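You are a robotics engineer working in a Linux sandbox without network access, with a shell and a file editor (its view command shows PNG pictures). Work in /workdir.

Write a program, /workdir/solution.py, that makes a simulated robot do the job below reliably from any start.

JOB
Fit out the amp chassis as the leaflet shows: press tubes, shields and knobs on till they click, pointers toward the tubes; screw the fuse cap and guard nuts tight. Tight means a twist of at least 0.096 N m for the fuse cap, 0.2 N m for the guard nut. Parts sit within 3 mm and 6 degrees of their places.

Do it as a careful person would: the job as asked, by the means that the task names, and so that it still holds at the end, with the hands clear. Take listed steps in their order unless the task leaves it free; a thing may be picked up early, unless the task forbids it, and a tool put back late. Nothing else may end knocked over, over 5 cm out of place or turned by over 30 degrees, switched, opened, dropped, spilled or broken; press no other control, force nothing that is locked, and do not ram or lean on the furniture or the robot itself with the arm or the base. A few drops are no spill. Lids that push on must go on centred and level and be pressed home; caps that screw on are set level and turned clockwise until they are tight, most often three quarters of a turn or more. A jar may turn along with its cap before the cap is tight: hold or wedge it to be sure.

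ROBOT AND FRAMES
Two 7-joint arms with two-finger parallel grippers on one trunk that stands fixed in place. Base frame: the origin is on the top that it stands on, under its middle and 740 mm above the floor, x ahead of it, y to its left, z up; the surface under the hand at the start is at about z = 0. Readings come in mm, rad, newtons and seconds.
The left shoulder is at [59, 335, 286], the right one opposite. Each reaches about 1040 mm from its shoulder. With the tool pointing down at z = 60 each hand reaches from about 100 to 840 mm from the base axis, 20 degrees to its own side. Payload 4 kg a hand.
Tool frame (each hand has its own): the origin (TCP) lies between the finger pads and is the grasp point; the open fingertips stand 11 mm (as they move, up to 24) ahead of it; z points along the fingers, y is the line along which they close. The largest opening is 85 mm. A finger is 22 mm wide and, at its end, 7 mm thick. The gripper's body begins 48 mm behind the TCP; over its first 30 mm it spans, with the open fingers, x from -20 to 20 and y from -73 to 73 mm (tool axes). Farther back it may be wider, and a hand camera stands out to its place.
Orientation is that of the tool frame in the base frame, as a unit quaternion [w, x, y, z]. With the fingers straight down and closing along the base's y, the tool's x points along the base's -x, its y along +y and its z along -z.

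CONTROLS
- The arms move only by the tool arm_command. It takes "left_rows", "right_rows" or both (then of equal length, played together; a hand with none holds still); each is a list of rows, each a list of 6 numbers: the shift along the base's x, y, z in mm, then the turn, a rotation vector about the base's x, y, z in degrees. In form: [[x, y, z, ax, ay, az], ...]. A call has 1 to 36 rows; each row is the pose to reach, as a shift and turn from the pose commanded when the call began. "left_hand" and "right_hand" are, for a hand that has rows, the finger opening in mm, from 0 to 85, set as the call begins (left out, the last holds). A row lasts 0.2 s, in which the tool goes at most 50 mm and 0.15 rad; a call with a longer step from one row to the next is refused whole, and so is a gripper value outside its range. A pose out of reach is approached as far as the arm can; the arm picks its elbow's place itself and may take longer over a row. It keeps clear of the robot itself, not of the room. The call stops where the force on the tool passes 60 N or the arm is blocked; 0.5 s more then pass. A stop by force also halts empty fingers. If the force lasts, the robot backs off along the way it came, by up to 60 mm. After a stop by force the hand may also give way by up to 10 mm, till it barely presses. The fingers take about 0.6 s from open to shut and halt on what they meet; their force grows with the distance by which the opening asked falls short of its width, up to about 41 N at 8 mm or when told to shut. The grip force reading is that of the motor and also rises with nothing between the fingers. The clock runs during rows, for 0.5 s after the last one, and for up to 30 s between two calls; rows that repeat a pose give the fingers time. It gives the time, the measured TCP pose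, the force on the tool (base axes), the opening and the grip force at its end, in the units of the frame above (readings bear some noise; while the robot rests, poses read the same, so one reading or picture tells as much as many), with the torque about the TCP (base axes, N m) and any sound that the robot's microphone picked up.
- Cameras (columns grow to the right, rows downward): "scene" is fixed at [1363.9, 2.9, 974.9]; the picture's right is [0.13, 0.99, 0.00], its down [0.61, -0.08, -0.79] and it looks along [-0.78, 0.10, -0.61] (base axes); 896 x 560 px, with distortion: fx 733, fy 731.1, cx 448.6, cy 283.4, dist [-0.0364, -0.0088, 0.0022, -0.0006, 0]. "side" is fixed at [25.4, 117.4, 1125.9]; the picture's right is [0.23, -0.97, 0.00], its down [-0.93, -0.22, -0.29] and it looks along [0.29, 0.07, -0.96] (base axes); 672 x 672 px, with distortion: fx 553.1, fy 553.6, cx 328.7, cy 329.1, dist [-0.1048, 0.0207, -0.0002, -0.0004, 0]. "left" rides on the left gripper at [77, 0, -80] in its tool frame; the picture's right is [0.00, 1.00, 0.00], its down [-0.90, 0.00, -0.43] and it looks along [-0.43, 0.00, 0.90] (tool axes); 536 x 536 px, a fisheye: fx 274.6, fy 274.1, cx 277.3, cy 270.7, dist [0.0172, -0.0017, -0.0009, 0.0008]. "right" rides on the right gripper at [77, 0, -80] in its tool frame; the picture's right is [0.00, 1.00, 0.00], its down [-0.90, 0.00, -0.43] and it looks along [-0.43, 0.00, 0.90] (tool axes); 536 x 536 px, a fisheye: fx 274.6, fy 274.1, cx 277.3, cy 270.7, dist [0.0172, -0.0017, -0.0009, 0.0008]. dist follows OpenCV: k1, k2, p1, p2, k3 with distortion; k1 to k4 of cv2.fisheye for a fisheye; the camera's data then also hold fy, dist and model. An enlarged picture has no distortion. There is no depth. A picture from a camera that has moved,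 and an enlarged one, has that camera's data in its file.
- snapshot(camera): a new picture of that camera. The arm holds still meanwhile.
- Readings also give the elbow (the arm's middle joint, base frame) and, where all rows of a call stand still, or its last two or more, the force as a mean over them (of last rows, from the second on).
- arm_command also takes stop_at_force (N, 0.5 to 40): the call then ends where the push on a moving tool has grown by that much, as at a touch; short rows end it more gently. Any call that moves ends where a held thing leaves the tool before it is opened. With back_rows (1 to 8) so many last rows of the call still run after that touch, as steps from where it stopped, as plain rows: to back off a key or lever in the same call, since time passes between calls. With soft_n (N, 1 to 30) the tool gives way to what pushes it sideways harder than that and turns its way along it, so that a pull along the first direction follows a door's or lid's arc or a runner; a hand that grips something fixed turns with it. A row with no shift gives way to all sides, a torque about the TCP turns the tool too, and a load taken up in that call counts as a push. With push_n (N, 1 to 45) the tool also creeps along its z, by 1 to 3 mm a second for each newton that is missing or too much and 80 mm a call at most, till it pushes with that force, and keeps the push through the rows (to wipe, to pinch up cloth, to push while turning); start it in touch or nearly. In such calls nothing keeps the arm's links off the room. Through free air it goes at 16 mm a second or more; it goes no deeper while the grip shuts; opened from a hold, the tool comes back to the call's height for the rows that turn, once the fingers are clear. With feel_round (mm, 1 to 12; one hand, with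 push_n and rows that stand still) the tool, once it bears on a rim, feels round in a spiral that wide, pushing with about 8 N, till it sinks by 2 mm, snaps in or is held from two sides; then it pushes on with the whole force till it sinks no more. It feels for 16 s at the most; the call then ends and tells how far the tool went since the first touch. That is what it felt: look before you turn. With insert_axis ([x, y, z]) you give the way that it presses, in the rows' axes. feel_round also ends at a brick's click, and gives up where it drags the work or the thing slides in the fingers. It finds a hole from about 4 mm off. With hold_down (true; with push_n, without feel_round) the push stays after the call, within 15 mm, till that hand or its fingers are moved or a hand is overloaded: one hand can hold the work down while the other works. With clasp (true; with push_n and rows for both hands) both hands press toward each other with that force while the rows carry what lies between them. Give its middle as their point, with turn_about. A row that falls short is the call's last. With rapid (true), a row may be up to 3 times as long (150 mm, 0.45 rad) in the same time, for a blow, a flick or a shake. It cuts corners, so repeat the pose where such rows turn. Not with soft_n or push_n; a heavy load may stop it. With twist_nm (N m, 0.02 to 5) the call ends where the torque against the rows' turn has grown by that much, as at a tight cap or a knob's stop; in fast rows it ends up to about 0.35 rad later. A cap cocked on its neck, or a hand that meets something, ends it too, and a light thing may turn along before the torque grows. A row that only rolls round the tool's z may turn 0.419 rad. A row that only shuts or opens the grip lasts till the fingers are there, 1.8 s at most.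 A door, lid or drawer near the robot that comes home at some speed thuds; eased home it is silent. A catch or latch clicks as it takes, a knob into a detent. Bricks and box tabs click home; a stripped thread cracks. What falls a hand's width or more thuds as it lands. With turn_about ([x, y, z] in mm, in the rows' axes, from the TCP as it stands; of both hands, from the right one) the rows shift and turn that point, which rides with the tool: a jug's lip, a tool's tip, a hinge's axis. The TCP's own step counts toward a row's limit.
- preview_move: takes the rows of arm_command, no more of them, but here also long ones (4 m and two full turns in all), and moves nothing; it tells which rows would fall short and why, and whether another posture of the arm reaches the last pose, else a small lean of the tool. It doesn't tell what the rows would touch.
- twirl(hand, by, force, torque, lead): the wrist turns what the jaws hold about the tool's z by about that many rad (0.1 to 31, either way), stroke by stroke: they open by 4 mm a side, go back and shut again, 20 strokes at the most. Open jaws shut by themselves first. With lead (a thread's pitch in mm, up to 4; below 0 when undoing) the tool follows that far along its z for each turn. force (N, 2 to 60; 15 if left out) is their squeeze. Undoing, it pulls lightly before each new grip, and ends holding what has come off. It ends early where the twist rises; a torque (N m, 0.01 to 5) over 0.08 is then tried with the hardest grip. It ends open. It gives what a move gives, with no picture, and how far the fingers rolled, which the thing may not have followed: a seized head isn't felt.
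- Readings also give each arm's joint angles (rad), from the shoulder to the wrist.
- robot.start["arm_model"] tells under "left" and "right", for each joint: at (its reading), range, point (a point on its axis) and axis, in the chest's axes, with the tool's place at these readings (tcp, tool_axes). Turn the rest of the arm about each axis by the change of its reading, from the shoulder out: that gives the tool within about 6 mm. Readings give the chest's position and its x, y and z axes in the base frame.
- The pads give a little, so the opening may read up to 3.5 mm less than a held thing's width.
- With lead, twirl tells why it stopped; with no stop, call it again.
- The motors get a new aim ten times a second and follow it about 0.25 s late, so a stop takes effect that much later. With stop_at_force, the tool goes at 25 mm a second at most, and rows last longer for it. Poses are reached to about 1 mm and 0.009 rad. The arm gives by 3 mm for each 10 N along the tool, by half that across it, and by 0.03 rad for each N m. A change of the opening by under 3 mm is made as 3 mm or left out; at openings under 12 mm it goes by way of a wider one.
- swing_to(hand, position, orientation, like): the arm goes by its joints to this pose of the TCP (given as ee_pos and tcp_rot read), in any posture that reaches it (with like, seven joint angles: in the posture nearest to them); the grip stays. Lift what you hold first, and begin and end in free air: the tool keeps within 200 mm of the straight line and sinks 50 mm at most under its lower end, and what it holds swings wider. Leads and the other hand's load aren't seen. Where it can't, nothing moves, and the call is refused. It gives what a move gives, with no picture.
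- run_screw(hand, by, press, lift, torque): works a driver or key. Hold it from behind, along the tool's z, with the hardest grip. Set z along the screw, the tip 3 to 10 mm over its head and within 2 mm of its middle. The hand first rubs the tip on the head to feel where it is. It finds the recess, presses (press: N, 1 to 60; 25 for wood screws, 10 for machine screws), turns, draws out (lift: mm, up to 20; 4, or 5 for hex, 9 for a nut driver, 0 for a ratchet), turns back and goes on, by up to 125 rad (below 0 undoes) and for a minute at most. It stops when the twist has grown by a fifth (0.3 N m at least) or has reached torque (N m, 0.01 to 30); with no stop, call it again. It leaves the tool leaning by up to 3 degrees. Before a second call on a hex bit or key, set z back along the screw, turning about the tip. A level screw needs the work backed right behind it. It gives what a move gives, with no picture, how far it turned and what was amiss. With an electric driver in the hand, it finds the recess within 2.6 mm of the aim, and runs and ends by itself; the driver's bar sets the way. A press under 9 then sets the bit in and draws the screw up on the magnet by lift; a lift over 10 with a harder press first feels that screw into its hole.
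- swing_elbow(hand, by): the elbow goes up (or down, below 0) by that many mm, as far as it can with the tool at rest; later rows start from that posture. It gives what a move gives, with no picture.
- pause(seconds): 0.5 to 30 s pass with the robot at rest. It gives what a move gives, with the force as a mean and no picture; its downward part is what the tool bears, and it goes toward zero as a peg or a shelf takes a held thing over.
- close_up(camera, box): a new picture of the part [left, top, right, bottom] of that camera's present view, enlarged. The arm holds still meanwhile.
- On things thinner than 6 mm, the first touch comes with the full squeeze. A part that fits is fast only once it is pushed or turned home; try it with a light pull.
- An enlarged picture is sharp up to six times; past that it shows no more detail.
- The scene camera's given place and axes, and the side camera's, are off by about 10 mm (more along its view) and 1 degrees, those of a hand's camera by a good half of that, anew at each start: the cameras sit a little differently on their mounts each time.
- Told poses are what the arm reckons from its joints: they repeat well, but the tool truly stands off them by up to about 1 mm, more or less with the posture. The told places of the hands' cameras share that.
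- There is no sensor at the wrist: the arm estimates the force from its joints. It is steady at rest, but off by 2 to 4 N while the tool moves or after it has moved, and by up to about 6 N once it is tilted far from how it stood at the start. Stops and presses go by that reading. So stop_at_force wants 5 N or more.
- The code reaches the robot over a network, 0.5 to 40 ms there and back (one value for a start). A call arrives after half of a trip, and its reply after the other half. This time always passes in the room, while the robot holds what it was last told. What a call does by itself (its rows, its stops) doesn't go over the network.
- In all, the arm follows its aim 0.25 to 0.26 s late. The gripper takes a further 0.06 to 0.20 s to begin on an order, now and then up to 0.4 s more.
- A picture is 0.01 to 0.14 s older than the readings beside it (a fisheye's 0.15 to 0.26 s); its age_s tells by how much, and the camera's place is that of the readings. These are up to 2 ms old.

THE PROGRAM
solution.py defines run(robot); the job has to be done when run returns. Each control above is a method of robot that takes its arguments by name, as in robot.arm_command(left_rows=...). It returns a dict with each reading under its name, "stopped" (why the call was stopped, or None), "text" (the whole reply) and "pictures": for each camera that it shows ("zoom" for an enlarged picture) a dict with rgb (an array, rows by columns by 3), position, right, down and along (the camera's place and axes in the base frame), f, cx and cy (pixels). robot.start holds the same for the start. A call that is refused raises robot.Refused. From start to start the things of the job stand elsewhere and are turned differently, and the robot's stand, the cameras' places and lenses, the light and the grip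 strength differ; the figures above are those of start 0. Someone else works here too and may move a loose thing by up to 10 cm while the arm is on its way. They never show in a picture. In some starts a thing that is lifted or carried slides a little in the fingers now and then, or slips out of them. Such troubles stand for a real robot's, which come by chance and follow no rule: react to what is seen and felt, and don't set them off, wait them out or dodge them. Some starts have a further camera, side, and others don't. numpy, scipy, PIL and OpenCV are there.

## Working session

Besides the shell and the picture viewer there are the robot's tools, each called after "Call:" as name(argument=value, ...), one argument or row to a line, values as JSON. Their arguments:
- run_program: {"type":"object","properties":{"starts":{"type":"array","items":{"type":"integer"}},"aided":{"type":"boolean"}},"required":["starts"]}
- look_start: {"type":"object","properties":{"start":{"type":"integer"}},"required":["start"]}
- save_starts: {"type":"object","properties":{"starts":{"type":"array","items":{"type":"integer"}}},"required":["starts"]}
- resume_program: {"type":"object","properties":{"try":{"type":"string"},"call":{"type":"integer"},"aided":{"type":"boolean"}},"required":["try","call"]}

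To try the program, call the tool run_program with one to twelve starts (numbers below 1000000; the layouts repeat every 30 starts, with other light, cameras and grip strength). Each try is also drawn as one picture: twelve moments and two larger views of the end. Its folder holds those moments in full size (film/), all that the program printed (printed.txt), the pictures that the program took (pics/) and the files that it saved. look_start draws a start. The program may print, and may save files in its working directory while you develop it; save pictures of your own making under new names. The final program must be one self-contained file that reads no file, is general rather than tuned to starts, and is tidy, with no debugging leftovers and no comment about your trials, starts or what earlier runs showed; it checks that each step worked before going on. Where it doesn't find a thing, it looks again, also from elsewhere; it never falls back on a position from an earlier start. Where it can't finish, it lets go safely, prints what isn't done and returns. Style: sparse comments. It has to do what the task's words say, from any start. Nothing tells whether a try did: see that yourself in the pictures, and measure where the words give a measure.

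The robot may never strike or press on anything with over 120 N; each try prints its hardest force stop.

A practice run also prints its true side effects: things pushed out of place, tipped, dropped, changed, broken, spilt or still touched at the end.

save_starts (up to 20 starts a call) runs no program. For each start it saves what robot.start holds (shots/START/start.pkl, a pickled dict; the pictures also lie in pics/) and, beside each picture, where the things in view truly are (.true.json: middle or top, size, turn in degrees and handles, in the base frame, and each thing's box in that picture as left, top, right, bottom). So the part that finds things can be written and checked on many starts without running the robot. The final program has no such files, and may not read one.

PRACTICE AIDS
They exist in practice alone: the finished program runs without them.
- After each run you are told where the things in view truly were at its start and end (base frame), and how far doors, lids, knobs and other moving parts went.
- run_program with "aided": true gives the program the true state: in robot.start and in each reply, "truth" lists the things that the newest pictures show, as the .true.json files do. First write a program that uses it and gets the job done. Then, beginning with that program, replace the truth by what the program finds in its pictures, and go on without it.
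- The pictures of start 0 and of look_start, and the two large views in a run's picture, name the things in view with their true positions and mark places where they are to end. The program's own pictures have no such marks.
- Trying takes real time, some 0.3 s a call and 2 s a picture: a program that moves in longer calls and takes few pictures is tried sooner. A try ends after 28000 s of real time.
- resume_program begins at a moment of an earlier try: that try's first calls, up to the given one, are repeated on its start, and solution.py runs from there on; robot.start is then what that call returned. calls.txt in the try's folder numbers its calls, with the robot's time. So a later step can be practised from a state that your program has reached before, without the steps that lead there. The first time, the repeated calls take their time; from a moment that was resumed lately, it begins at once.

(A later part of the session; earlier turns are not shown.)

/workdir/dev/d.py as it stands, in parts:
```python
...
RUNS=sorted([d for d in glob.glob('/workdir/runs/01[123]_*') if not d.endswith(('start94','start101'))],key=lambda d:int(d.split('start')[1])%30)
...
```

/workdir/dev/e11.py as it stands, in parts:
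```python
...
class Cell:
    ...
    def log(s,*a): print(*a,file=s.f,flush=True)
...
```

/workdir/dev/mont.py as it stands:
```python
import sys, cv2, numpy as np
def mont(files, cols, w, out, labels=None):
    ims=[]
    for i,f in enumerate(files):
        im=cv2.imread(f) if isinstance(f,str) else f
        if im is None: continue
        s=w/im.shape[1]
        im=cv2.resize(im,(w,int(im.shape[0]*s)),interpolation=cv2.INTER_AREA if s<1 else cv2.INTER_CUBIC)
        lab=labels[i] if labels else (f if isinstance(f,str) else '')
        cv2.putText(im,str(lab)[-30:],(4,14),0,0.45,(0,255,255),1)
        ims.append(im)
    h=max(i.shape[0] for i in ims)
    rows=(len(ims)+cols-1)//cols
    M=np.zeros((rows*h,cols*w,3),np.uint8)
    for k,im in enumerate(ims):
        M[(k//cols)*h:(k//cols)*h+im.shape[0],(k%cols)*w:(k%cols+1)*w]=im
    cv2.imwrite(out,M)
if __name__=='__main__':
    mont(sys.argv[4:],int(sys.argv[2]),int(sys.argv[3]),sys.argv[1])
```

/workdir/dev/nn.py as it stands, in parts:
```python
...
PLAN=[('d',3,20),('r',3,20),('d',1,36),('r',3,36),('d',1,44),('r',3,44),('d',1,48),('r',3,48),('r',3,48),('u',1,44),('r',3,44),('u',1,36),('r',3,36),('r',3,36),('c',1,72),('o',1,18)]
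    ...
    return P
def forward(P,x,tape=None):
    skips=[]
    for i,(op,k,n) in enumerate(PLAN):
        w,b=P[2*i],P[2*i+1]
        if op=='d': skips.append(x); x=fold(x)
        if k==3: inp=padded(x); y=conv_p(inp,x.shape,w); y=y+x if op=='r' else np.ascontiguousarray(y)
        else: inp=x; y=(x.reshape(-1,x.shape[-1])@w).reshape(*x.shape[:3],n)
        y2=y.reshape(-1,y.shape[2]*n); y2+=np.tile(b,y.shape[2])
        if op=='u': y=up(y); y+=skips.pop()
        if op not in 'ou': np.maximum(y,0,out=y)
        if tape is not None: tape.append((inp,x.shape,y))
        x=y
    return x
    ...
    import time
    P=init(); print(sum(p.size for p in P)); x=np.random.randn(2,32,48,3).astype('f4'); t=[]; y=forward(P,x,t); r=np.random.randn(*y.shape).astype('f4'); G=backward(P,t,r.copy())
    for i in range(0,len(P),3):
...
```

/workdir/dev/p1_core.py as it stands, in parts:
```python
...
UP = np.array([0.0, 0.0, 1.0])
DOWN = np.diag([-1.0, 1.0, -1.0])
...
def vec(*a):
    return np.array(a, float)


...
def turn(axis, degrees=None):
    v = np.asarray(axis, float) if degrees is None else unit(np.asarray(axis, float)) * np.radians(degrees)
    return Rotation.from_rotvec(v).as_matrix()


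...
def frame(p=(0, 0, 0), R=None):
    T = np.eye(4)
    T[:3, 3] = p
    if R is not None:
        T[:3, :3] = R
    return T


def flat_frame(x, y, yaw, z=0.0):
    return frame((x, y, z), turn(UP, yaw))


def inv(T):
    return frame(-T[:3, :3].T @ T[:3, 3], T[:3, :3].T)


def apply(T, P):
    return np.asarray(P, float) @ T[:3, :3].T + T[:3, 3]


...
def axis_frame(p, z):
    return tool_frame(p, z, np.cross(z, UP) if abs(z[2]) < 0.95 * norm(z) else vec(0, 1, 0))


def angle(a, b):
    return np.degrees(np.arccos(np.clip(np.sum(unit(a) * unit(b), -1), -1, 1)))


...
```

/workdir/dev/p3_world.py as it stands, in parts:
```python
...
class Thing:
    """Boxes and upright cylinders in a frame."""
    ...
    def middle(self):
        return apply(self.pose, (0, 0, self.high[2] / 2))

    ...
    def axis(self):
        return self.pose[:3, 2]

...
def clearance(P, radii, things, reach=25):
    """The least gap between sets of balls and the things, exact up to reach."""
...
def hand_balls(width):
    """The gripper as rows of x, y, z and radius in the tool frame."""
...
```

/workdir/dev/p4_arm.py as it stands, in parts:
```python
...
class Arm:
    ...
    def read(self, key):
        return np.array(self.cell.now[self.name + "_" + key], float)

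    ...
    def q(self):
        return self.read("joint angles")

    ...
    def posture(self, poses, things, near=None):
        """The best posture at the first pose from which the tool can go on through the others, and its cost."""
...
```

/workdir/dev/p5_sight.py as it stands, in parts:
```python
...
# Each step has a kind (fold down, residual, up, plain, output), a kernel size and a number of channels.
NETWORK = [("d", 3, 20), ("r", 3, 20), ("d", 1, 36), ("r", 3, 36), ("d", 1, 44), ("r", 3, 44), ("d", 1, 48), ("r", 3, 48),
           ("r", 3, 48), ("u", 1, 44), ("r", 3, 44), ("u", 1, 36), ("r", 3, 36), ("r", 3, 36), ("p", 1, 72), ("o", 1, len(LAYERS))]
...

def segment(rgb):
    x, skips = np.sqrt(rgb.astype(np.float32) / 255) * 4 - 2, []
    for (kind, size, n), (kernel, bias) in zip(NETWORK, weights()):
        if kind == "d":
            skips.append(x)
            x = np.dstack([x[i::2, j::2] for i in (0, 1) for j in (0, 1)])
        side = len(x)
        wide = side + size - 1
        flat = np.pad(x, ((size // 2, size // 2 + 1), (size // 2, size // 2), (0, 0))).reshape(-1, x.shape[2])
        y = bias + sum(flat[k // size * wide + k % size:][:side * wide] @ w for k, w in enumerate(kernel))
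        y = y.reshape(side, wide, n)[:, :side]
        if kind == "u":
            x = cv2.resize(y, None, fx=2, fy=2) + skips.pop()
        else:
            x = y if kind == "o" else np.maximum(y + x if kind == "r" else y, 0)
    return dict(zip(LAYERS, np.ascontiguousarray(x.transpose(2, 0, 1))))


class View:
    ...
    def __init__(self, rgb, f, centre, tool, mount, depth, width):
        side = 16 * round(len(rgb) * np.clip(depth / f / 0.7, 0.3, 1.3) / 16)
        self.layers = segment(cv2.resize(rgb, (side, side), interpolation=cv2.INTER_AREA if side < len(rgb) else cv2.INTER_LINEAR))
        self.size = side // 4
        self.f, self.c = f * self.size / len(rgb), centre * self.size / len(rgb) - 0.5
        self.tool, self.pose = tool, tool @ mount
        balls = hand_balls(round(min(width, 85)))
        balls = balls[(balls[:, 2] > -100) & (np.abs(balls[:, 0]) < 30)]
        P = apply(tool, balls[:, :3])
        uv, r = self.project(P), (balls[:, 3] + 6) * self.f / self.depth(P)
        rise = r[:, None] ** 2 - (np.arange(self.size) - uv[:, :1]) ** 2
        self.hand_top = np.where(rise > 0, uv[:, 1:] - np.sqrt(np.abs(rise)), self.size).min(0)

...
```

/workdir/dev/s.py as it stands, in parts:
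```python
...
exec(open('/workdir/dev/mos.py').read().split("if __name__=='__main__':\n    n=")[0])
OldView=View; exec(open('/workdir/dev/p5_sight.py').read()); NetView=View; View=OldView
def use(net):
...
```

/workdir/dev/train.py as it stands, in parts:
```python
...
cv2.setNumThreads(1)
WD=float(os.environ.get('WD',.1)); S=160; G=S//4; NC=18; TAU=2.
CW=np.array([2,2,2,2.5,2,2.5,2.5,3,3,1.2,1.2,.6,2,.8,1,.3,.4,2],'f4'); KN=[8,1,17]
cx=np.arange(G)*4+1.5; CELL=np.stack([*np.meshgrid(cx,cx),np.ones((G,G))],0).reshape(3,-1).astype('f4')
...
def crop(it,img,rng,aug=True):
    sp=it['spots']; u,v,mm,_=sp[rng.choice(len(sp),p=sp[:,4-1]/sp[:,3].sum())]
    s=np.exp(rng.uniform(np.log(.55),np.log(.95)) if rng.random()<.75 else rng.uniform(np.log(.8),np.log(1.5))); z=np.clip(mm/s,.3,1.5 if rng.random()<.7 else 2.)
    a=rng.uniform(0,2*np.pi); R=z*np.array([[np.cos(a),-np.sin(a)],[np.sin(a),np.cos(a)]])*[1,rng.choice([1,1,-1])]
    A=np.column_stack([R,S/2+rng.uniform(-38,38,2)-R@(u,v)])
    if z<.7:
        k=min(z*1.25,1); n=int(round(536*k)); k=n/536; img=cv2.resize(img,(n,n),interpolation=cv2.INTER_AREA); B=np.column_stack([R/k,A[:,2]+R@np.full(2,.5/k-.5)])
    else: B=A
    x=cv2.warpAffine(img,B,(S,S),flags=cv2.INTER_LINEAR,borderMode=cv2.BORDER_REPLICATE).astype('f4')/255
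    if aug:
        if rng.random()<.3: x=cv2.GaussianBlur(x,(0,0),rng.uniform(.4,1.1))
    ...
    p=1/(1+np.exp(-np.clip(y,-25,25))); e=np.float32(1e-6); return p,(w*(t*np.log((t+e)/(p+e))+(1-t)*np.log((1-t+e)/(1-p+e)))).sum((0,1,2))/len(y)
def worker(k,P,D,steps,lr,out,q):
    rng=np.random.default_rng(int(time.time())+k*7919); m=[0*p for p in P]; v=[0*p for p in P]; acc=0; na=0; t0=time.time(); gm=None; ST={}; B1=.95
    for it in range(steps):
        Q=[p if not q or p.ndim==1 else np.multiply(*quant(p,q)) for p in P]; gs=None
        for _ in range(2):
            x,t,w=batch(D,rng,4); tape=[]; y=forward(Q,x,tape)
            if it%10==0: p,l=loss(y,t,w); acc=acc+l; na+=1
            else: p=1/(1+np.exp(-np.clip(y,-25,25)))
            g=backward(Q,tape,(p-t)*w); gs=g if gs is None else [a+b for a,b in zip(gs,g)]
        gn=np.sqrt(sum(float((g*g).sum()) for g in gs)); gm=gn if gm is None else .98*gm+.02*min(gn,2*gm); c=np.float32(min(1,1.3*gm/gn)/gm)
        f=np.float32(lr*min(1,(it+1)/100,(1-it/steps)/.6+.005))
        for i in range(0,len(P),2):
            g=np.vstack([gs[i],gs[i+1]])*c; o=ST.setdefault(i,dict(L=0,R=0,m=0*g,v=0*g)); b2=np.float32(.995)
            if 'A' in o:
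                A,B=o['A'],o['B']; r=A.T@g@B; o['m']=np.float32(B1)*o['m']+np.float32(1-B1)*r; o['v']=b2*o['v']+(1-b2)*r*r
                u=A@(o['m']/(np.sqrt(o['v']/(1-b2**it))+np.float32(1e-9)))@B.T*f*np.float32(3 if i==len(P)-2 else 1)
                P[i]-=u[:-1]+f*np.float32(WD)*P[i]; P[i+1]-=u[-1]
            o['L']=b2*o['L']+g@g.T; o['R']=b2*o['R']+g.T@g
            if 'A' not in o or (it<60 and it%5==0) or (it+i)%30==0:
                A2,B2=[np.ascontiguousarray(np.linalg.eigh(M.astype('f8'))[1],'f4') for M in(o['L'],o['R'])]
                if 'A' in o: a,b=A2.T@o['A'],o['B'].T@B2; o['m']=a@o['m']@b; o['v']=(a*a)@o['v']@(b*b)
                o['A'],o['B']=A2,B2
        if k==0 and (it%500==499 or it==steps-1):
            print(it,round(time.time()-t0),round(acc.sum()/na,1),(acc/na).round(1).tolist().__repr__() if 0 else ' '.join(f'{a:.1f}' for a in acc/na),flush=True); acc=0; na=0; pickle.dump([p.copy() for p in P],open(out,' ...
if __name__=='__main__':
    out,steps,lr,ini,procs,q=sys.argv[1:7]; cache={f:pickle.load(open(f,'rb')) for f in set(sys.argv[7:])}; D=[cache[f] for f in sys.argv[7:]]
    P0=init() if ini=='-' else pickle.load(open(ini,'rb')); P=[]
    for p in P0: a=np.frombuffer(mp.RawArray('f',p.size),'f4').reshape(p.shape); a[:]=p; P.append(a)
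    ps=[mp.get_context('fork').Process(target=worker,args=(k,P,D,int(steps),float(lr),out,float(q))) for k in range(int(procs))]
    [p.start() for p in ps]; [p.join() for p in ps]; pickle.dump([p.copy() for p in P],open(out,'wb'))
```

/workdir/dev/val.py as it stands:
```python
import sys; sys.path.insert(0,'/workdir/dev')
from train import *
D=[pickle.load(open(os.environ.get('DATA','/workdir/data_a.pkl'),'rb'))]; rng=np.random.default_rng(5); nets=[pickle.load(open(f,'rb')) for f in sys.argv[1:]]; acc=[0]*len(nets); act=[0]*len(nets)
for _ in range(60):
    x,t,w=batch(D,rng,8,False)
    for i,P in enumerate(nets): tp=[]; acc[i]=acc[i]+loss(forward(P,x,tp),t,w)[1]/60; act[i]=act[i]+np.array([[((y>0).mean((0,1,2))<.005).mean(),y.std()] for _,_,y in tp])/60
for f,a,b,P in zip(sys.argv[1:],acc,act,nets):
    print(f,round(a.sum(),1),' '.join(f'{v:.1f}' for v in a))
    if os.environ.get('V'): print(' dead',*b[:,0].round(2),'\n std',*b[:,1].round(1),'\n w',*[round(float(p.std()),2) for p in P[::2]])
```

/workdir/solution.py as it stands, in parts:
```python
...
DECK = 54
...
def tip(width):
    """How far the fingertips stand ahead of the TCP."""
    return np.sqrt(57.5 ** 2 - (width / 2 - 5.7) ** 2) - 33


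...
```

View /workdir/view/a.png

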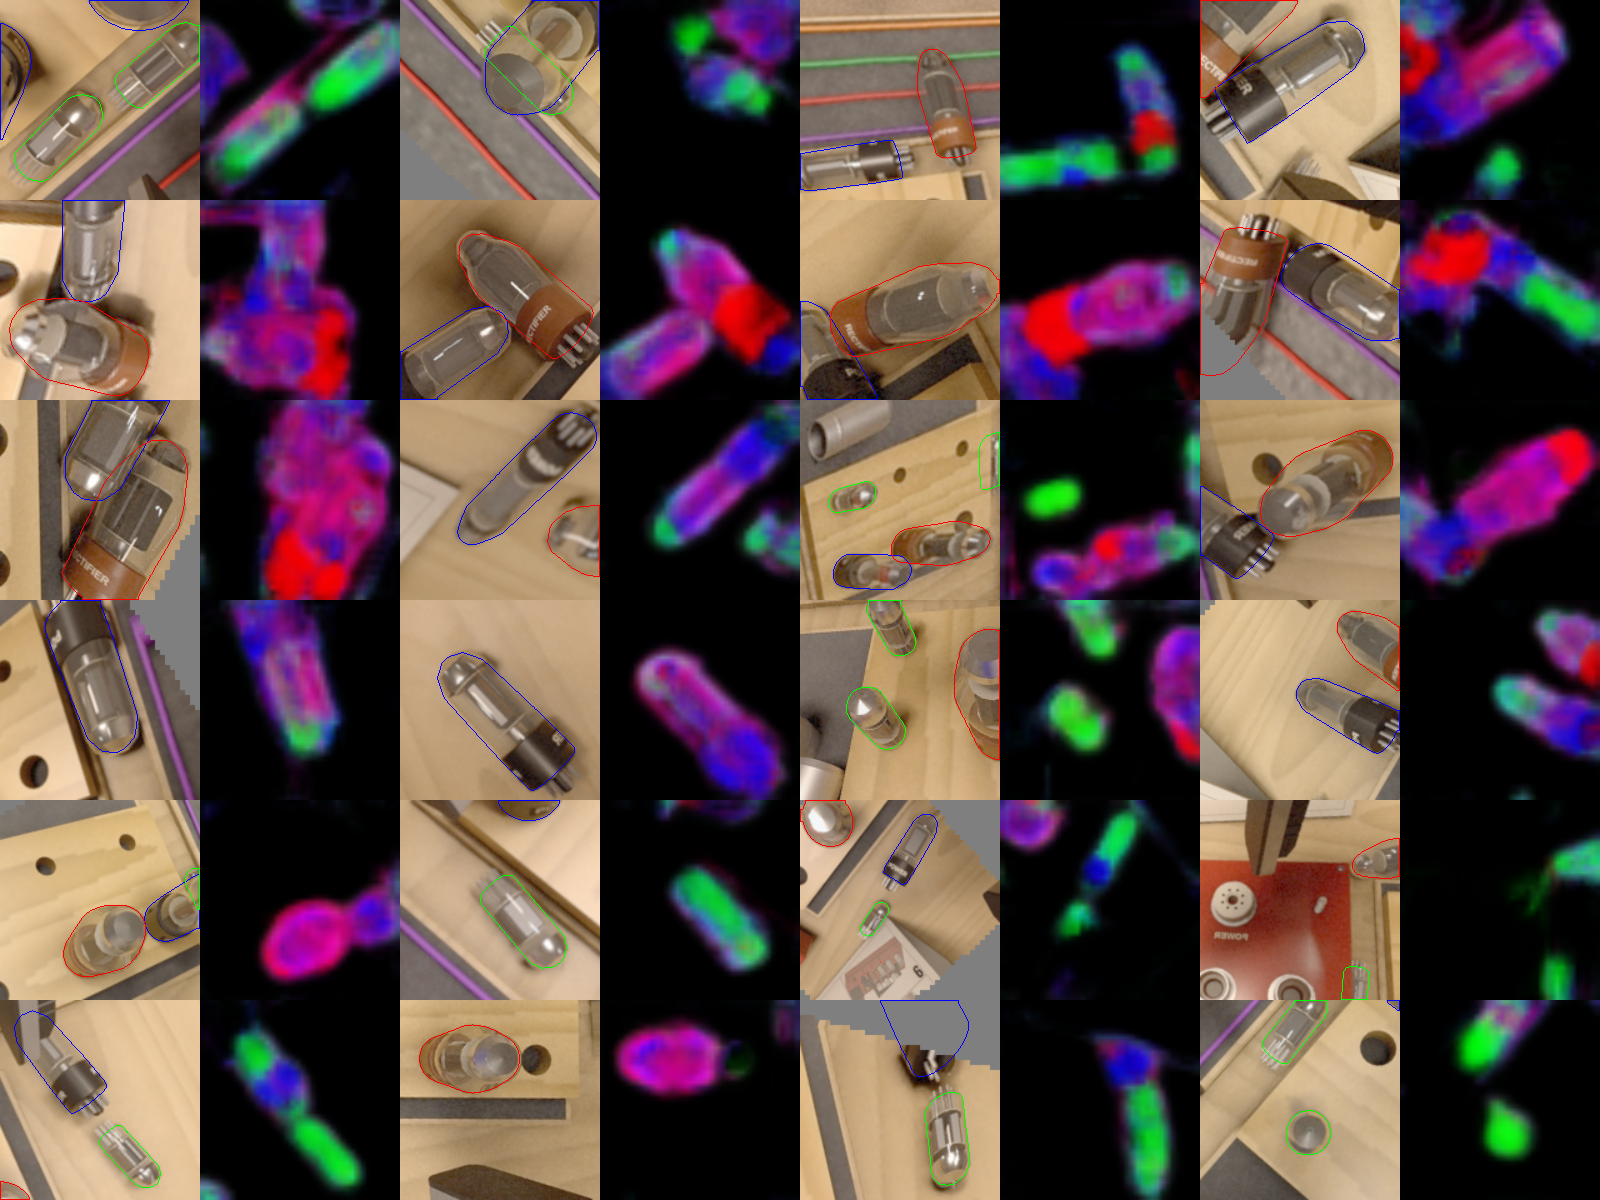

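```bash
cd /workdir; python3 - <<'E'
s=open('dev/nn.py').read()
a=s.index("PLAN=["); b=s.index("def forward")
s=s[:a]+'''PLAN=[('d',3,24),('r',3,24),('d',1,40),('r',3,40),('d',1,64),('r',3,64),('d',1,80),('r',3,80),('r',3,80),('r',3,80),('u',1,64),('r',3,64),('r',3,64),('u',1,40),('r',3,40),('r',3,40),('c',1,72),('o',1,18)]
def cycle(n): k=np.arange(n); return np.where((k<8)|(n<20),k,k//4*4+(k+1)%4)
def ties(op,k,c,n):
    p=cycle(c)
    if op=='d': p=np.rot90(np.arange(4*c).reshape(2,2,c))[...,p].ravel()
    idx=best=np.arange(k*k*len(p)*n).reshape(k,k,len(p),n); b=bb=np.arange(n)
    for _ in range(3): idx=np.rot90(idx)[:,:,p][...,cycle(n)]; best=np.minimum(best,idx); b=b[cycle(n)]; bb=np.minimum(bb,b)
    return [np.unique(x.ravel(),return_inverse=True)[1] for x in(best,bb)]
TIES=[t for (op,k,n),c in zip(PLAN,[3]+[p[2] for p in PLAN]) for t in ties(op,k,c,n)]; CNT=[np.bincount(t) for t in TIES]
def base(i,g): return (np.bincount(TIES[i],g.ravel())/CNT[i]).astype('f4')
def sym(i,g): return base(i,g)[TIES[i]].reshape(g.shape)
def init(seed=0):
    rng=np.random.default_rng(seed); c=3; P=[]
    for op,k,n in PLAN:
        fan=c*k*k*(4 if op=='d' else 1); w=rng.normal(size=len(CNT[len(P)]))[TIES[len(P)]].reshape(fan,n)
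        P+=[(w*np.sqrt(2/fan)*{'r':.35,'u':.7,'o':.1}.get(op,1)).astype('f4'),np.full(n,-4. if op=='o' else 0,'f4')]; c=n
    return P
'''+s[b:]
s=s.replace("P=init(); print(sum(p.size for p in P));","P=init(); print(sum(p.size for p in P),sum(len(c) for c in CNT)); x=np.random.randn(1,64,64,3).astype('f4'); print(abs(np.rot90(forward(P,x),1,(1,2))-forward(P,np.rot90(x,1,(1,2)).copy())).max());")
open('dev/nn.py','w').write(s)
s=open('dev/train.py').read()
a=s.index("        for i in range(0,len(P),2):\n            g=np.vstack"); b=s.index("        if k==0 and (it%500")
s=s[:a]+'''        b2=np.float32(.995)
        for i,p in enumerate(P):
            g=sym(i,gs[i])*c
            if p.ndim==1:
                m[i]=B1*m[i]+(1-B1)*g; v[i]=b2*v[i]+(1-b2)*g*g; p-=2*f*m[i]/(np.sqrt(v[i]/(1-b2**(it+1)))+1e-9); continue
            n=p.shape[1]; cols=np.array([j for j in range(n) if j<8 or n<20 or j%4==0]); g=np.ascontiguousarray(g[:,cols]).reshape(PLAN[i//2][1]**2,-1,len(cols)); o=ST.setdefault(i,dict(C=[0,0,0],m=0*g,v=0*g))
            if 'Q' in o:
                r=rot(g,o['Q']); o['m']=np.float32(B1)*o['m']+np.float32(1-B1)*r; o['v']=b2*o['v']+(1-b2)*r*r
                u=rot(o['m']/(np.sqrt(o['v']/(1-b2**it))+np.float32(1e-5*np.sqrt(o['v'].max())+1e-12)),[q.T for q in o['Q']]).reshape(-1,len(cols))
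                if 't' not in o: o['t']=TIES[i].reshape(p.shape)[:,cols].ravel(); o['n']=np.bincount(o['t'])
                u=(np.bincount(o['t'],u.ravel())/o['n']).astype('f4')[TIES[i]].reshape(p.shape)
                p-=f*(u*np.float32(3 if i==len(P)-2 else min(1,(250/len(p))**.5))+np.float32(WD)*p)
            for a in range(3): M=np.moveaxis(g,a,0).reshape(g.shape[a],-1); o['C'][a]=b2*o['C'][a]+M@M.T
            if 'Q' not in o or (it<60 and it%5==0) or (it+i)%30==0:
                Q2=[np.ascontiguousarray(np.linalg.eigh(M.astype('f8'))[1],'f4') for M in o['C']]
                if 'Q' in o: T=[a.T@b for a,b in zip(o['Q'],Q2)]; o['m']=rot(o['m'],T); o['v']=rot(o['v'],[t*t for t in T])
                o['Q']=Q2
'''+s[b:]
s=s.replace("def worker(","def rot(g,Q): return (Q[0].T@(Q[1].T@(g@Q[2])).reshape(len(g),-1)).reshape(g.shape)\ndef worker(")
s=s.replace("s=np.exp(rng.uniform(np.log(.55),np.log(.95)) if rng.random()<.75 else rng.uniform(np.log(.8),np.log(1.5))); z=np.clip(mm/s,.3,1.5 if rng.random()<.7 else 2.)","s=.85*np.exp(np.clip(rng.normal()*.17,-.4,.4)); z=np.clip(mm/s,.2,1.75)")
s=s.replace("    sp=it['spots']; u,v,mm,_=sp[rng.choice(len(sp),p=sp[:,4-1]/sp[:,3].sum())]\n","    sp=it['spots']; u,v,mm,_=sp[rng.choice(len(sp),p=sp[:,3]/sp[:,3].sum())]\n    if rng.random()<.17: u,v=rng.uniform(40,496,2); mm=sp[-1,2]\n")
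s=s.replace("os.environ.get('WD',.1)","os.environ.get('WD',.03)").replace("2,.8,1,.3,.4,2]","2,.8,1,.5,.6,2]")
open('dev/train.py','w').write(s)
E
python3 dev/nn.py; (python3 dev/train.py /tmp/n1.pkl 1500 .004 - 1 0 data_a.pkl  & python3 dev/train.py /tmp/n2.pkl 1500 .002 - 1 0 data_a.pkl > /dev/null; wait); V=1 python3 dev/val.py /tmp/n1.pkl /tmp/n2.pkl
```

```text
381762 96288
9.536743e-07
0.995 1.002 0.99 1.005 0.992 0.999 1.003 1.002 0.978 0.999 0.97 1.0 0.03458762168884277 0.04434347152709961
0.02291274070739746 0.050597190856933594
0.029624462127685547 0.05166959762573242
499 78 931.9 80.7 84.2 64.1 82.8 59.2 32.9 29.0 13.4 19.6 45.1 39.8 40.9 41.6 141.7 92.1 11.3 15.9 37.5
999 159 465.3 42.3 58.1 35.5 42.1 31.6 11.7 10.3 5.5 7.5 20.0 24.3 23.6 18.9 61.1 34.6 5.4 11.1 21.7
1499 238 326.0 36.2 47.5 28.0 24.7 17.3 5.8 4.9 4.1 6.2 13.0 13.5 15.9 12.9 41.1 20.1 6.2 11.1 17.5
/tmp/n1.pkl 253.0 31.4 41.7 22.3 22.9 11.3 5.6 4.0 2.2 3.6 8.8 11.1 10.5 7.2 30.9 14.4 4.2 6.5 14.5
 dead 0.0 0.04 0.06 0.0 0.0 0.01 0.03 0.0 0.0 0.0 0.0 0.0 0.02 0.0 0.08 0.0 0.01 0.5 
 std 0.5 0.6 0.5 0.7 0.8 1.0 1.1 1.3 1.4 1.6 1.8 1.9 2.2 2.1 2.1 2.6 2.0 4.4 
 w 0.17 0.1 0.15 0.09 0.13 0.07 0.11 0.06 0.06 0.06 0.09 0.07 0.07 0.1 0.08 0.07 0.19 0.14
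/tmp/n2.pkl 268.3 31.4 43.0 22.2 25.5 12.9 5.9 4.3 2.5 3.7 12.0 11.6 11.2 9.5 32.8 15.3 4.5 6.2 13.7
 dead 0.0 0.01 0.01 0.0 0.02 0.0 0.0 0.0 0.0 0.0 0.01 0.02 0.0 0.0 0.0 0.03 0.01 0.51 
 std 0.7 0.7 0.8 0.9 1.2 1.4 1.6 1.8 2.0 2.5 2.9 2.5 2.9 3.5 3.2 3.8 3.2 4.0 
 w 0.15 0.08 0.15 0.06 0.12 0.04 0.09 0.04 0.04 0.04 0.1 0.05 0.05 0.12 0.06 0.06 0.21 0.09
```

```bash
cd /workdir; rm net1.pkl; cp /tmp/n1.pkl net0.pkl; nohup python3 dev/train.py net1.pkl 8000 .0025 net0.pkl 2 0 data_a.pkl > train.log 2>&1 &
cd /workdir
python3 - <<'E'
s=open('/workdir/dev/p5_sight.py').read()
a=s.index('NETWORK = ['); b=s.index('def segment')
s=s[:a]+'''NETWORK = [("d", 3, 24), ("r", 3, 24), ("d", 1, 40), ("r", 3, 40), ("d", 1, 64), ("r", 3, 64), ("d", 1, 80),
           ("r", 3, 80), ("r", 3, 80), ("r", 3, 80), ("u", 1, 64), ("r", 3, 64), ("r", 3, 64), ("u", 1, 40),
           ("r", 3, 40), ("r", 3, 40), ("p", 1, 72), ("o", 1, len(LAYERS))]


def quarter_turn(n):
    """How n channels trade places when the picture turns by a quarter."""
    k = np.arange(n)
    return np.where((k < 8) | (n < 20), k, k // 4 * 4 + (k + 1) % 4)


@functools.cache
def weights():
    """Kernels and biases; weights that a quarter turn maps onto each other are stored once."""
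    data, out, before = io.BytesIO(lzma.decompress(base64.b85decode("".join(WEIGHTS.split())))), [], 3
    for kind, size, n in NETWORK:
        order = quarter_turn(before)
        if kind == "d":
            order = np.rot90(np.arange(4 * before).reshape(2, 2, before))[..., order].ravel()
        index = first = np.arange(size * size * len(order) * n).reshape(size, size, -1, n)
        for _ in range(3):
            index = np.rot90(index)[:, :, order][..., quarter_turn(n)]
            first = np.minimum(first, index)
        slot = np.unique(first.ravel(), return_inverse=True)[1].reshape(size * size, -1, n)
        scale, *bias = np.frombuffer(data.read(4 * n + 4), "<f4")
        out.append((np.frombuffer(data.read(slot.max() + 1), np.int8)[slot] * scale, np.array(bias)))
        before = n
    return out


'''+s[b:]
s=s.replace("np.clip(depth / f / 0.7, 0.3, 1.3)","np.clip(depth / f / 0.85, 0.3, 1.6)")
open('/workdir/dev/p5_sight.py','w').write(s)
E
sed -n 1,200p runs/010_start0/log.txt | cut -c1-220 | head -70; cat dev/e10.py | head -80
```

```text
swing None [ 0.5 -0.4  0.3] [ 0.05  0.    0.05 -0.    0.    0.   -0.  ] dq 1.04 dt 3.9 real 3.7
===== guard
grip [ 334.  -336.2  129.8] -1 F [0.5, 0.5, -0.1] Mz 0.0 w 46.4 12 
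above [383.1 131.8 201.6] -90 F [0.6, 1.2, -2.1] Mz -0.05 w 46.4 19 
touch [383.  132.1 176. ] -90 F [0.6, 0.6, -1.1] Mz 0.02 w 46.4 23 ["stopped in row 16 (right hand): the force on the tool changed by as much as was asked; the commanded pose now lies on the row's line, as far along as "
truth tube guard [([383.0, 131.0, 112.0], 90.0, 0)]
===== nut
grip [ 493.7 -210.4   31.7] -90 F [-0.1, 0.3, 5.0] Mz -0.06 w 24.8 32 
above [383.1 254.1 101.6] -90 F [0.9, 0.6, -0.8] Mz -0.02 w 24.8 38 
touch [383.9 254.2  86.6] -90 F [2.2, 1.1, 0.9] Mz -0.03 w 24.8 41 ["stopped in row 9 (right hand): the force on the tool changed by as much as was asked; the commanded pose now lies on the row's line, as far along as t"
up [382.9 254.2  92.6] -90 F [0.9, 1.2, -0.6] Mz -0.09 w 35.2 43 
twirl [384.  253.6  93.4] -123 F [0.6, 0.6, 0.3] Mz -0.02 w 36.7 57 ['fingers rolled: 0.803', 'strokes: 2']
t: 57.2
left_ee_pos: [447.3, 561.1, 338.8]
left_tcp_rot: [0.001, 0.001, 1.0, 0.0]
left_force: [0.1, 0.1, -0.4]
left_mean force: [-0.04, 0.0, -0.43]
left_ft_torque: [0.02, 0.03, -0.02]
left_width: 85.2
left_gripper_force: 0.0
left_joint angles: [-0.117, 0.365, 0.639, 1.363, -0.216, 1.482, -2.398]
left_elbow: [212.0, 354.0, 678.0]
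right_ee_pos: [383.3, 253.4, 93.9]
right_tcp_rot: [0.007, 0.878, 0.479, -0.002]
right_force: [0.6, 0.6, 0.3]
right_mean force: [0.27, 0.1, 0.34]
right_ft_torque: [-0.11, 0.1, -0.02]
right_width: 36.7
right_gripper_force: 0.0
right_joint angles: [1.292, 1.115, 0.698, 0.
truth guard nut [([383.0, 254.0, 69.0], 52.0, 0)]
twirl [383.7 253.9  93.5] -116 F [0.3, 0.0, -0.3] Mz -0.12 w 37.6 65 ['fingers rolled: 0.803', 'strokes: 1']
t: 64.7
left_ee_pos: [447.3, 561.0, 338.8]
left_tcp_rot: [0.0, 0.001, 1.0, 0.0]
left_force: [0.0, 0.1, -0.4]
left_mean force: [-0.05, 0.03, -0.45]
left_ft_torque: [0.01, 0.01, -0.02]
left_width: 85.2
left_gripper_force: 0.1
left_joint angles: [-0.117, 0.365, 0.639, 1.363, -0.216, 1.482, -2.4]
left_elbow: [212.0, 354.0, 678.0]
right_ee_pos: [383.0, 253.7, 94.0]
right_tcp_rot: [0.001, 0.848, 0.531, 0.001]
right_force: [0.3, 0.0, -0.3]
right_mean force: [0.39, 0.06, -0.24]
right_ft_torque: [-0.02, 0.05, -0.12]
right_width: 37.6
right_gripper_force: 0.1
right_joint angles: [1.08, 1.054, 0.049, 0.8
truth guard nut [([383.0, 254.0, 69.0], 6.0, 0)]
twirl [383.8 253.9  93.1] -116 F [0.3, 1.0, -0.1] Mz -0.03 w 37.6 72 ['fingers rolled: 0.803', 'strokes: 1']
t: 71.8
left_ee_pos: [447.3, 561.0, 338.8]
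left_tcp_rot: [0.0, 0.001, 1.0, 0.0]
left_force: [0.0, 0.0, -0.5]
left_mean force: [-0.01, 0.03, -0.44]
left_ft_torque: [0.02, 0.04, -0.03]
left_width: 85.2
left_gripper_force: 0.0
left_joint angles: [-0.117, 0.365, 0.639, 1.363, -0.216, 1.482, -2.4]
left_elbow: [212.0, 354.0, 678.0]
right_ee_pos: [383.1, 253.7, 93.6]
right_tcp_rot: [-0.001, 0.846, 0.533, 0.0]
right_force: [0.3, 1.0, -0.1]
right_mean force: [0.34, 0.88, -0.17]
right_ft_torque: [-0.04, 0.06, -0.03]
right_width: 37.6
right_gripper_force: 0.0
right_joint angles: [0.965, 1.075, -0.293, 0.
def run(robot):
    b=Exp(robot); h='right'; ch=vec(324.5,70)
    which=which_of(robot,(0,30,60))
    def carry(name,src,zg,w,dst,zs,yaw,yaw2,hi=230):
        b.log('=====',name)
        b.to(h,(*src,hi),yaw,w=w); b.to(h,(*src,zg),yaw,hold=1); b.go(h,w=0,hold=4); b.st(h,'grip'); b.to(h,(*src,hi),yaw)
        b.to(h,(*dst,hi),yaw2); b.to(h,(*dst,zs),yaw2,hold=1); b.st(h,'above')
        b.rel(h,(0,0,-40),step=2,stop_at_force=6); b.st(h,'touch')
    def leave(name,w,dst):
        b.go(h,w=w,hold=3); b.rel(h,(0,0,70)); b.tr(name,dst); b.side((*dst,65),h,60)
    if which<2:
        b.swing(h,frame((330,-250,260),turn(UP,-90)@DOWN))
    if which==0:
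        carry('guard',(334,-336),130,70,ch+(59,62),130+45+26,-1,-91+1,280); leave('tube guard',70,ch+(59,62))
        b.rel(h,(0,0,40))
        carry('nut',(494,-211),30,40,ch+(59,184),30+66+6,-90,-90,260)
        b.go(h,w=35,hold=3); b.rel(h,(0,0,6)); b.st(h,'up')
        for i in range(5):
            b.call('twirl',hand=h,by=0.8,force=20,torque=0.25,lead=1); b.st(h,'twirl'); b.log(b.now['text'][:600]); b.tr('guard nut',ch+(59,184))
            T=b.tool(h); b.to(h,T[:3,3]+b.bias[h],-90+20,astep=.3)
        leave('guard nut',35,ch+(59,184))
    if which==1:
        carry('fuse',(395,-205),54,25,ch+(-71,-160),54+66+6,-90,-90); b.profile(h,3,1,10); leave('fuse',25,ch+(-71,-160))
        carry('cap',(381,-233),38,40,ch+(-71,-160),38+72+6,-90,-45)
        for i in range(4):
            b.call('twirl',hand=h,by=8,force=20,torque=0.12,lead=1); b.st(h,'twirl'); b.tr('fuse cap',ch+(-71,-160))
            if b.now['stopped']: break
        leave('fuse cap',35,ch+(-71,-160))
        carry('nut',(494,-211),36,40,ch+(59,184),36+66+6,-90,-90,260)
        for i in range(6):
            b.call('twirl',hand=h,by=20,force=20,torque=0.25,lead=1); b.st(h,'twirl'); b.tr('guard nut',ch+(59,184))
            if b.now['stopped']: break
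        leave('guard nut',35,ch+(59,184))
    if which==2:
        h='left'
        b.swing(h,frame((255,415,260),turn(UP,90)@DOWN))
        carry('shield',(255,415),70,50,ch+(-15,165),70+66+8,90,90); b.profile(h,14,1.5,45); leave('tube shield',50,ch+(-15,165))
    b.save()
```

```bash
cd /workdir; cat train.log
cat > dev/p6_plan.py <<'E'


# ---------------------------------------------------------------- grasps

# Places on the chassis; height of the seated foot; height of what the foot meets first; greatest slant of the tool.
Seat = collections.namedtuple("Seat", "places height entry slant")
SEATS = {"power tube": Seat(OCTALS[1::-1], 55.5, 68, 62), "rectifier": Seat(OCTALS[2:], 55.5, 68, 62),
         "guard": Seat(OCTALS[1:2], 54.5, 74, 0), "guard nut": Seat(STUDS, 56.5, 74, 0),
         "preamp tube": Seat(COLLARS, 55.5, 72, 62), "shield": Seat(COLLARS, 55, 115, 62),
         "fuse": Seat([HOLDER], 54, 75, 62), "fuse cap": Seat([HOLDER], 68.5, 86, 0), "knob": Seat(SHAFTS, 58.5, 70, 0)}
TWIST = {"guard nut": 0.3, "fuse cap": 0.15}
STANDING = ("shield", "guard nut", "fuse cap", "knob", "guard")

# Where the pads may close: lowest and highest point along the axis, width, cost, and turns about the axis.
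BANDS = {"power tube": [(39, 80, 29.5, 0, [0]), (14, 36, 32.6, 1, [0])],
         "rectifier": [(52, 78, 37.6, 0, [0]), (14, 37, 32.6, 1, [0])],
         "preamp tube": [(9, 47, 21, 0, [0])], "shield": [(16, 60, 31.5, 0, [0])], "guard nut": [(4, 13, 25, 0, [0])],
         "fuse cap": [(4, 23, 24.4, 0, [0])], "fuse": [(12, 32, 6, 0, [0])], "guard": [(99, 115, 46, 0, [90])],
         "knob": [(10, 21, 11.2, 0, [0, 180]), (0, 9, 23, 2, [0, 25, -25, 180, 155, 205]), (9, 21, 32, 2, [90, 270])]}

Hold = collections.namedtuple("Hold", "pose width slant cost")
Grasp = collections.namedtuple("Grasp", "cost hold tool opening")
Plan = collections.namedtuple("Plan", "cost arm grasp goal")


@functools.cache
def holds(kind):
    """Poses of a part between the pads, in the tool frame."""
    out, part = [], Thing(kind, np.eye(4))
    slants = {0} if kind == "guard" else {s * k for k in (0, 15, 30, 38, 45, 52, 60, 75, 90, 105, 120) for s in (-1, 1)}
    for low, high, width, extra, turns in BANDS[kind]:
        heights, end = np.linspace(low, high, 30), tip(width)
        levels = np.linspace(low + 4, high - 4, int((high - low) / 12) + 2)
        for slant, depth, level, yaw in itertools.product(sorted(slants), (3, 7, 13), levels, turns):
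            R = turn((0, 1, 0), slant) @ DOWN @ turn(UP, yaw)
            T = frame(vec(0, 0, end - depth) - R @ (3 * (kind == "knob" and yaw % 180 == 90), 0, level), R)
            x, _, z = apply(T, heights[:, None] * UP).T
            touch = heights[(np.abs(x) < 10) & (z < end - 1.5) & (z > end - 36)]
            if len(touch) and np.ptp(touch) > min(11, 0.6 * (high - low)) and (kind != "knob" or low != 10 or self_clear(T, part, width)):
                short = 1 - min(1, np.ptp(touch) / min(24, high - low))
                out.append(Hold(T, width, abs(slant), extra + 2 * short + abs(touch.mean() - part.high[2] * 0.6) / 40))
    if part.high[2] < 70 and kind != "fuse":
        for depth, yaw in itertools.product((5, 9, 14), range(0, 360, 30) if kind == "knob" else [0]):
            R = turn((1, 0, 0), 90) @ turn(UP, yaw)
            out.append(Hold(frame(vec(0, 0, tip(part.high[2]) - depth) - R @ part.middle, R), part.high[2], 180, 3))
    return [hold for hold in out if hand_gap(inv(hold.pose)[None], hold.width + 6, [part])[0] > 1]


def self_clear(T, part, width):
    return hand_gap(inv(T)[None], width, [part])[0] > -0.5


def symmetries(kind):
    step = {"knob": 360, "guard": 180}.get(kind, 15)
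    return np.array([flat_frame(0, 0, yaw) for yaw in range(0, 360, step)])


def hand_gap(poses, width, things):
    """The least gap between the gripper and the things, for each tool pose."""
    balls = hand_balls(round(min(width, 85)))
    return clearance(balls[:, :3] @ poses[..., :3, :3].swapaxes(-1, -2) + poses[..., None, :3, 3], balls[:, 3], things, 8)


def backed(T, by):
    return T @ frame((0, 0, -by))


def lifted(T, by):
    return frame((0, 0, by)) @ T


def rolled(T, degrees):
    return T @ flat_frame(0, 0, degrees)


def tilt(T):
    return angle(T[..., :3, 2], -UP)


def grasps(part, things):
    """Tool poses that hold the part and keep clear of the things, the best first."""
    pose = part.pose if part.kind in ("knob", "guard") else axis_frame(part.pose[:3, 3], part.axis)
    things, turned, out = [t for t in things if t is not part], pose @ symmetries(part.kind), []
    for width, group in itertools.groupby(holds(part.kind), lambda hold: hold.width):
        group = list(group)
        T = turned @ np.array([inv(hold.pose) for hold in group])[:, None]
        which, _ = keep = np.nonzero((tilt(T) < 57) & (np.abs(T[..., 2, 1]) < 0.55) & (apply_each(T, (0, 0, tip(width)))[..., 2] > 1))
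        T = T[keep]
        shut = hand_gap(T, width, things)
        which, T, shut = which[shut > 1], T[shut > 1], shut[shut > 1]
        for margin, extra in ((14, 0), (6, 0.8)):
            gap = np.minimum(shut, hand_gap(T, width + margin, things))
            cost = extra + 0.4 * np.maximum(0, 4 - gap) + 2 * np.abs(T[:, 2, 1]) + tilt(T) / 100
            out += [Grasp(c + group[k].cost, group[k], t, width + margin) for c, k, t, g in zip(cost, which, T, gap) if g > 1]
    return sorted(out, key=lambda grasp: grasp.cost)


def apply_each(T, p):
    return T[..., :3, :3] @ vec(*p) + T[..., :3, 3]


def way_in(grasp):
    return [backed(grasp.tool, 60), grasp.tool, lifted(grasp.tool, 70)]


def reachable(arm, grasp, things):
    """The posture from which the arm makes the grasp, and its cost."""
    T = grasp.tool
    inward, upward = [np.array([move(T, by) for by in (6, 15, 30, 45, 60)]) for move in (backed, lifted)]
    if min(hand_gap(inward, grasp.opening, things).min(), hand_gap(upward, grasp.hold.width, things).min()) < 0.8:
        return None, np.inf
    return arm.posture(way_in(grasp), things)


def placing(arm, kind, hold, goal, rise, things, need=2.0):
    """The cost, tool pose and first posture with which the arm best lowers a held part to the goal and lets go."""
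    T = goal @ symmetries(kind) @ inv(hold.pose)
    T = T[tilt(T) < 68]
    gap = hand_gap(T, hold.width + 8, things)
    T, gap = T[gap > need], gap[gap > need]
    screwed = kind in TWIST and goal[2, 3] > DECK
    moves = [(lifted, rise * k / 4) for k in range(1, 5)] + [(backed, 25), (backed, 50)] + [(rolled, 20), (rolled, -20)] * screwed
    for move, by in moves:
        gap = np.minimum(gap, hand_gap(move(T, by), hold.width + 8, things))
    best = np.inf, None, None
    for tool, room in zip(T[gap > need], gap[gap > need]):
        way = [lifted(tool, rise), tool, *([rolled(tool, 35), rolled(tool, 0), rolled(tool, -35)] if screwed else [backed(tool, 50)])]
        q, cost = arm.posture(way, things)
        best = min(best, (cost + 0.25 * (8 - room), tool, q), key=lambda option: option[0])
    return best
E
cat > /tmp/a.py <<'E'
import collections
exec(open('/workdir/dev/d.py').read()); exec(open('/workdir/dev/p6_plan.py').read())
SC=pickle.load(open('/workdir/dev/scenes.pkl','rb'))
for k in PARTS: print(k,len(holds(k)),end='; ')
print()
for n,d in enumerate(RUNS):
    TH=[Thing(t['kind'],t['pose']) for t in SC[d] if t['pose'] is not None and t.get('span',(0,))[0]==0]+[Thing('table',np.eye(4)),Thing('trunk',np.eye(4))]; t0=time.time(); line=''
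    for p in TH:
        if p.kind in PARTS:
            G=grasps(p,TH); side=[g for g in G if g.hold.slant<=SEATS[p.kind].slant]
            if not side: line+=f' {p.kind}@{p.middle.round()} any={len(G)} ends={sum(g.hold.slant==180 for g in G)} alone={len(grasps(p,[t for t in TH if t.kind not in PARTS]))};'
    print(n,round(time.time()-t0),line,flush=True)
E
python3 /tmp/a.py
```

```text
499 80 319.5 35.5 46.1 26.8 26.7 14.2 6.8 6.3 3.6 7.6 11.6 14.8 14.7 11.0 40.8 18.7 8.1 9.9 16.3
999 162 264.5 26.5 37.4 22.1 23.5 16.4 4.8 3.0 1.9 5.2 10.4 14.9 14.2 8.9 33.0 16.8 4.7 6.1 14.6
1499 237 232.8 26.8 39.1 18.2 23.3 15.4 4.0 2.8 2.0 2.5 5.6 9.3 10.1 9.3 27.6 13.1 2.9 7.1 13.6
power tube 419; rectifier 345; guard 6; guard nut 126; preamp tube 286; shield 280; fuse 163; fuse cap 163; knob 1124; 
0 9  power tube@[353. 530.  16.] any=0 ends=0 alone=0; preamp tube@[353. 291.  10.] any=0 ends=0 alone=0;
1 9  preamp tube@[421. 381.  10.] any=0 ends=0 alone=0; preamp tube@[269. 146.  10.] any=0 ends=0 alone=0;
2 7  guard nut@[ 354. -268.   15.] any=46 ends=0 alone=302; preamp tube@[343. 528.  10.] any=0 ends=0 alone=0; preamp tube@[408. 410.  10.] any=20 ends=0 alone=40; shield@[184. 301.  16.] any=14 ends=14 alone=14;
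3 8  guard nut@[ 463. -262.    7.] any=6 ends=0 alone=8; preamp tube@[521. 221.  10.] any=24 ends=0 alone=24; preamp tube@[342. 196.  10.] any=0 ends=0 alone=0; preamp tube@[388. 431.  10.] any=6 ends=6 alone=6;
4 7  preamp tube@[385. 283.  10.] any=2 ends=2 alone=4;
5 9  guard nut@[ 450. -338.   15.] any=50 ends=0 alone=298; preamp tube@[285. 260.  17.] any=36 ends=0 alone=46; preamp tube@[518. 293.  10.] any=98 ends=2 alone=100; shield@[288. 441.  24.] any=43 ends=23 alone=50;
6 5  power tube@[461. 251.  20.] any=4 ends=0 alone=968; preamp tube@[333. 378.  10.] any=1 ends=1 alone=1; preamp tube@[323. 143.  10.] any=0 ends=0 alone=0;
7 12  preamp tube@[374. 484.  10.] any=0 ends=0 alone=0;
8 6  guard nut@[ 422. -317.   15.] any=50 ends=0 alone=310; preamp tube@[239. 482.  10.] any=0 ends=0 alone=0; preamp tube@[385. 252.  10.] any=0 ends=0 alone=0;
9 8  guard nut@[ 459. -417.    7.] any=26 ends=0 alone=32; shield@[281. 205.  24.] any=34 ends=18 alone=43;
10 7  preamp tube@[407. 384.  10.] any=4 ends=4 alone=4;
11 11  preamp tube@[315. 377.  10.] any=0 ends=0 alone=1; preamp tube@[376. 383.  10.] any=0 ends=0 alone=0; preamp tube@[277. 159.  16.] any=54 ends=0 alone=54; fuse cap@[ 412. -423.   20.] any=273 ends=0 alone=1192;
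12 8  guard nut@[ 420. -210.   15.] any=52 ends=0 alone=306; preamp tube@[272. 575.  10.] any=2 ends=2 alone=2; preamp tube@[287. 379.  18.] any=0 ends=0 alone=0; shield@[240. 347.  16.] any=0 ends=0 alone=18;
13 9  power tube@[369. 430.  16.] any=12 ends=0 alone=12; preamp tube@[267. 193.  10.] any=0 ends=0 alone=0; fuse cap@[ 379. -381.   20.] any=333 ends=0 alone=1222;
14 9  shield@[276. 290.  24.] any=42 ends=22 alone=54;
15 7  guard nut@[ 351. -326.   15.] any=48 ends=0 alone=304; guard nut@[ 431. -331.   15.] any=44 ends=0 alone=298; preamp tube@[279. 483.  10.] any=3 ends=3 alone=3; preamp tube@[200. 478.  10.] any=6 ends=6 alone=6;
16 8  preamp tube@[345. 582.  10.] any=2 ends=2 alone=2; preamp tube@[319. 342.  10.] any=0 ends=0 alone=0;
17 8  preamp tube@[350. 371.  10.] any=2 ends=2 alone=2;
18 8  preamp tube@[348. 525.  10.] any=0 ends=0 alone=0; preamp tube@[245. 533.  10.] any=0 ends=0 alone=0; preamp tube@[223. 292.  10.] any=0 ends=0 alone=0; shield@[231. 444.  24.] any=24 ends=12 alone=43; fuse cap@[ 345. -262.   20.] any=288 ends=0 alone=1254;
19 8  power tube@[380. 196.  16.] any=52 ends=0 alone=52; preamp tube@[278. 432.  10.] any=6 ends=6 alone=6; preamp tube@[275. 197.  10.] any=2 ends=2 alone=2;
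20 7  power tube@[338. 279.  16.] any=0 ends=0 alone=0;
21 8  preamp tube@[480. 385.  10.] any=49 ends=1 alone=154; preamp tube@[288. 192.  10.] any=0 ends=0 alone=0; preamp tube@[357. 428.  10.] any=2 ends=2 alone=2;
22 7  preamp tube@[359. 267.  10.] any=0 ends=0 alone=0; preamp tube@[352.  33.  10.] any=0 ends=0 alone=0;
23 9  preamp tube@[331. 476.  10.] any=0 ends=0 alone=0;
24 9  preamp tube@[273. 628.  10.] any=2 ends=2 alone=4;
25 7 
26 7  preamp tube@[447. 250.  10.] any=38 ends=0 alone=38; preamp tube@[374. 477.  10.] any=0 ends=0 alone=4;
27 4  guard nut@[ 395. -441.   15.] any=48 ends=0 alone=302; preamp tube@[396. 383.  10.] any=0 ends=0 alone=0; preamp tube@[433. 144.  10.] any=6 ends=0 alone=6; preamp tube@[347. 135.  10.] any=0 ends=0 alone=0;
28 10  preamp tube@[466. 217.  10.] any=0 ends=0 alone=104; shield@[279. 215.  24.] any=12 ends=0 alone=41;
29 6  preamp tube@[328. 375.  10.] any=0 ends=0 alone=0; preamp tube@[322. 148.  10.] any=0 ends=0 alone=2;
```

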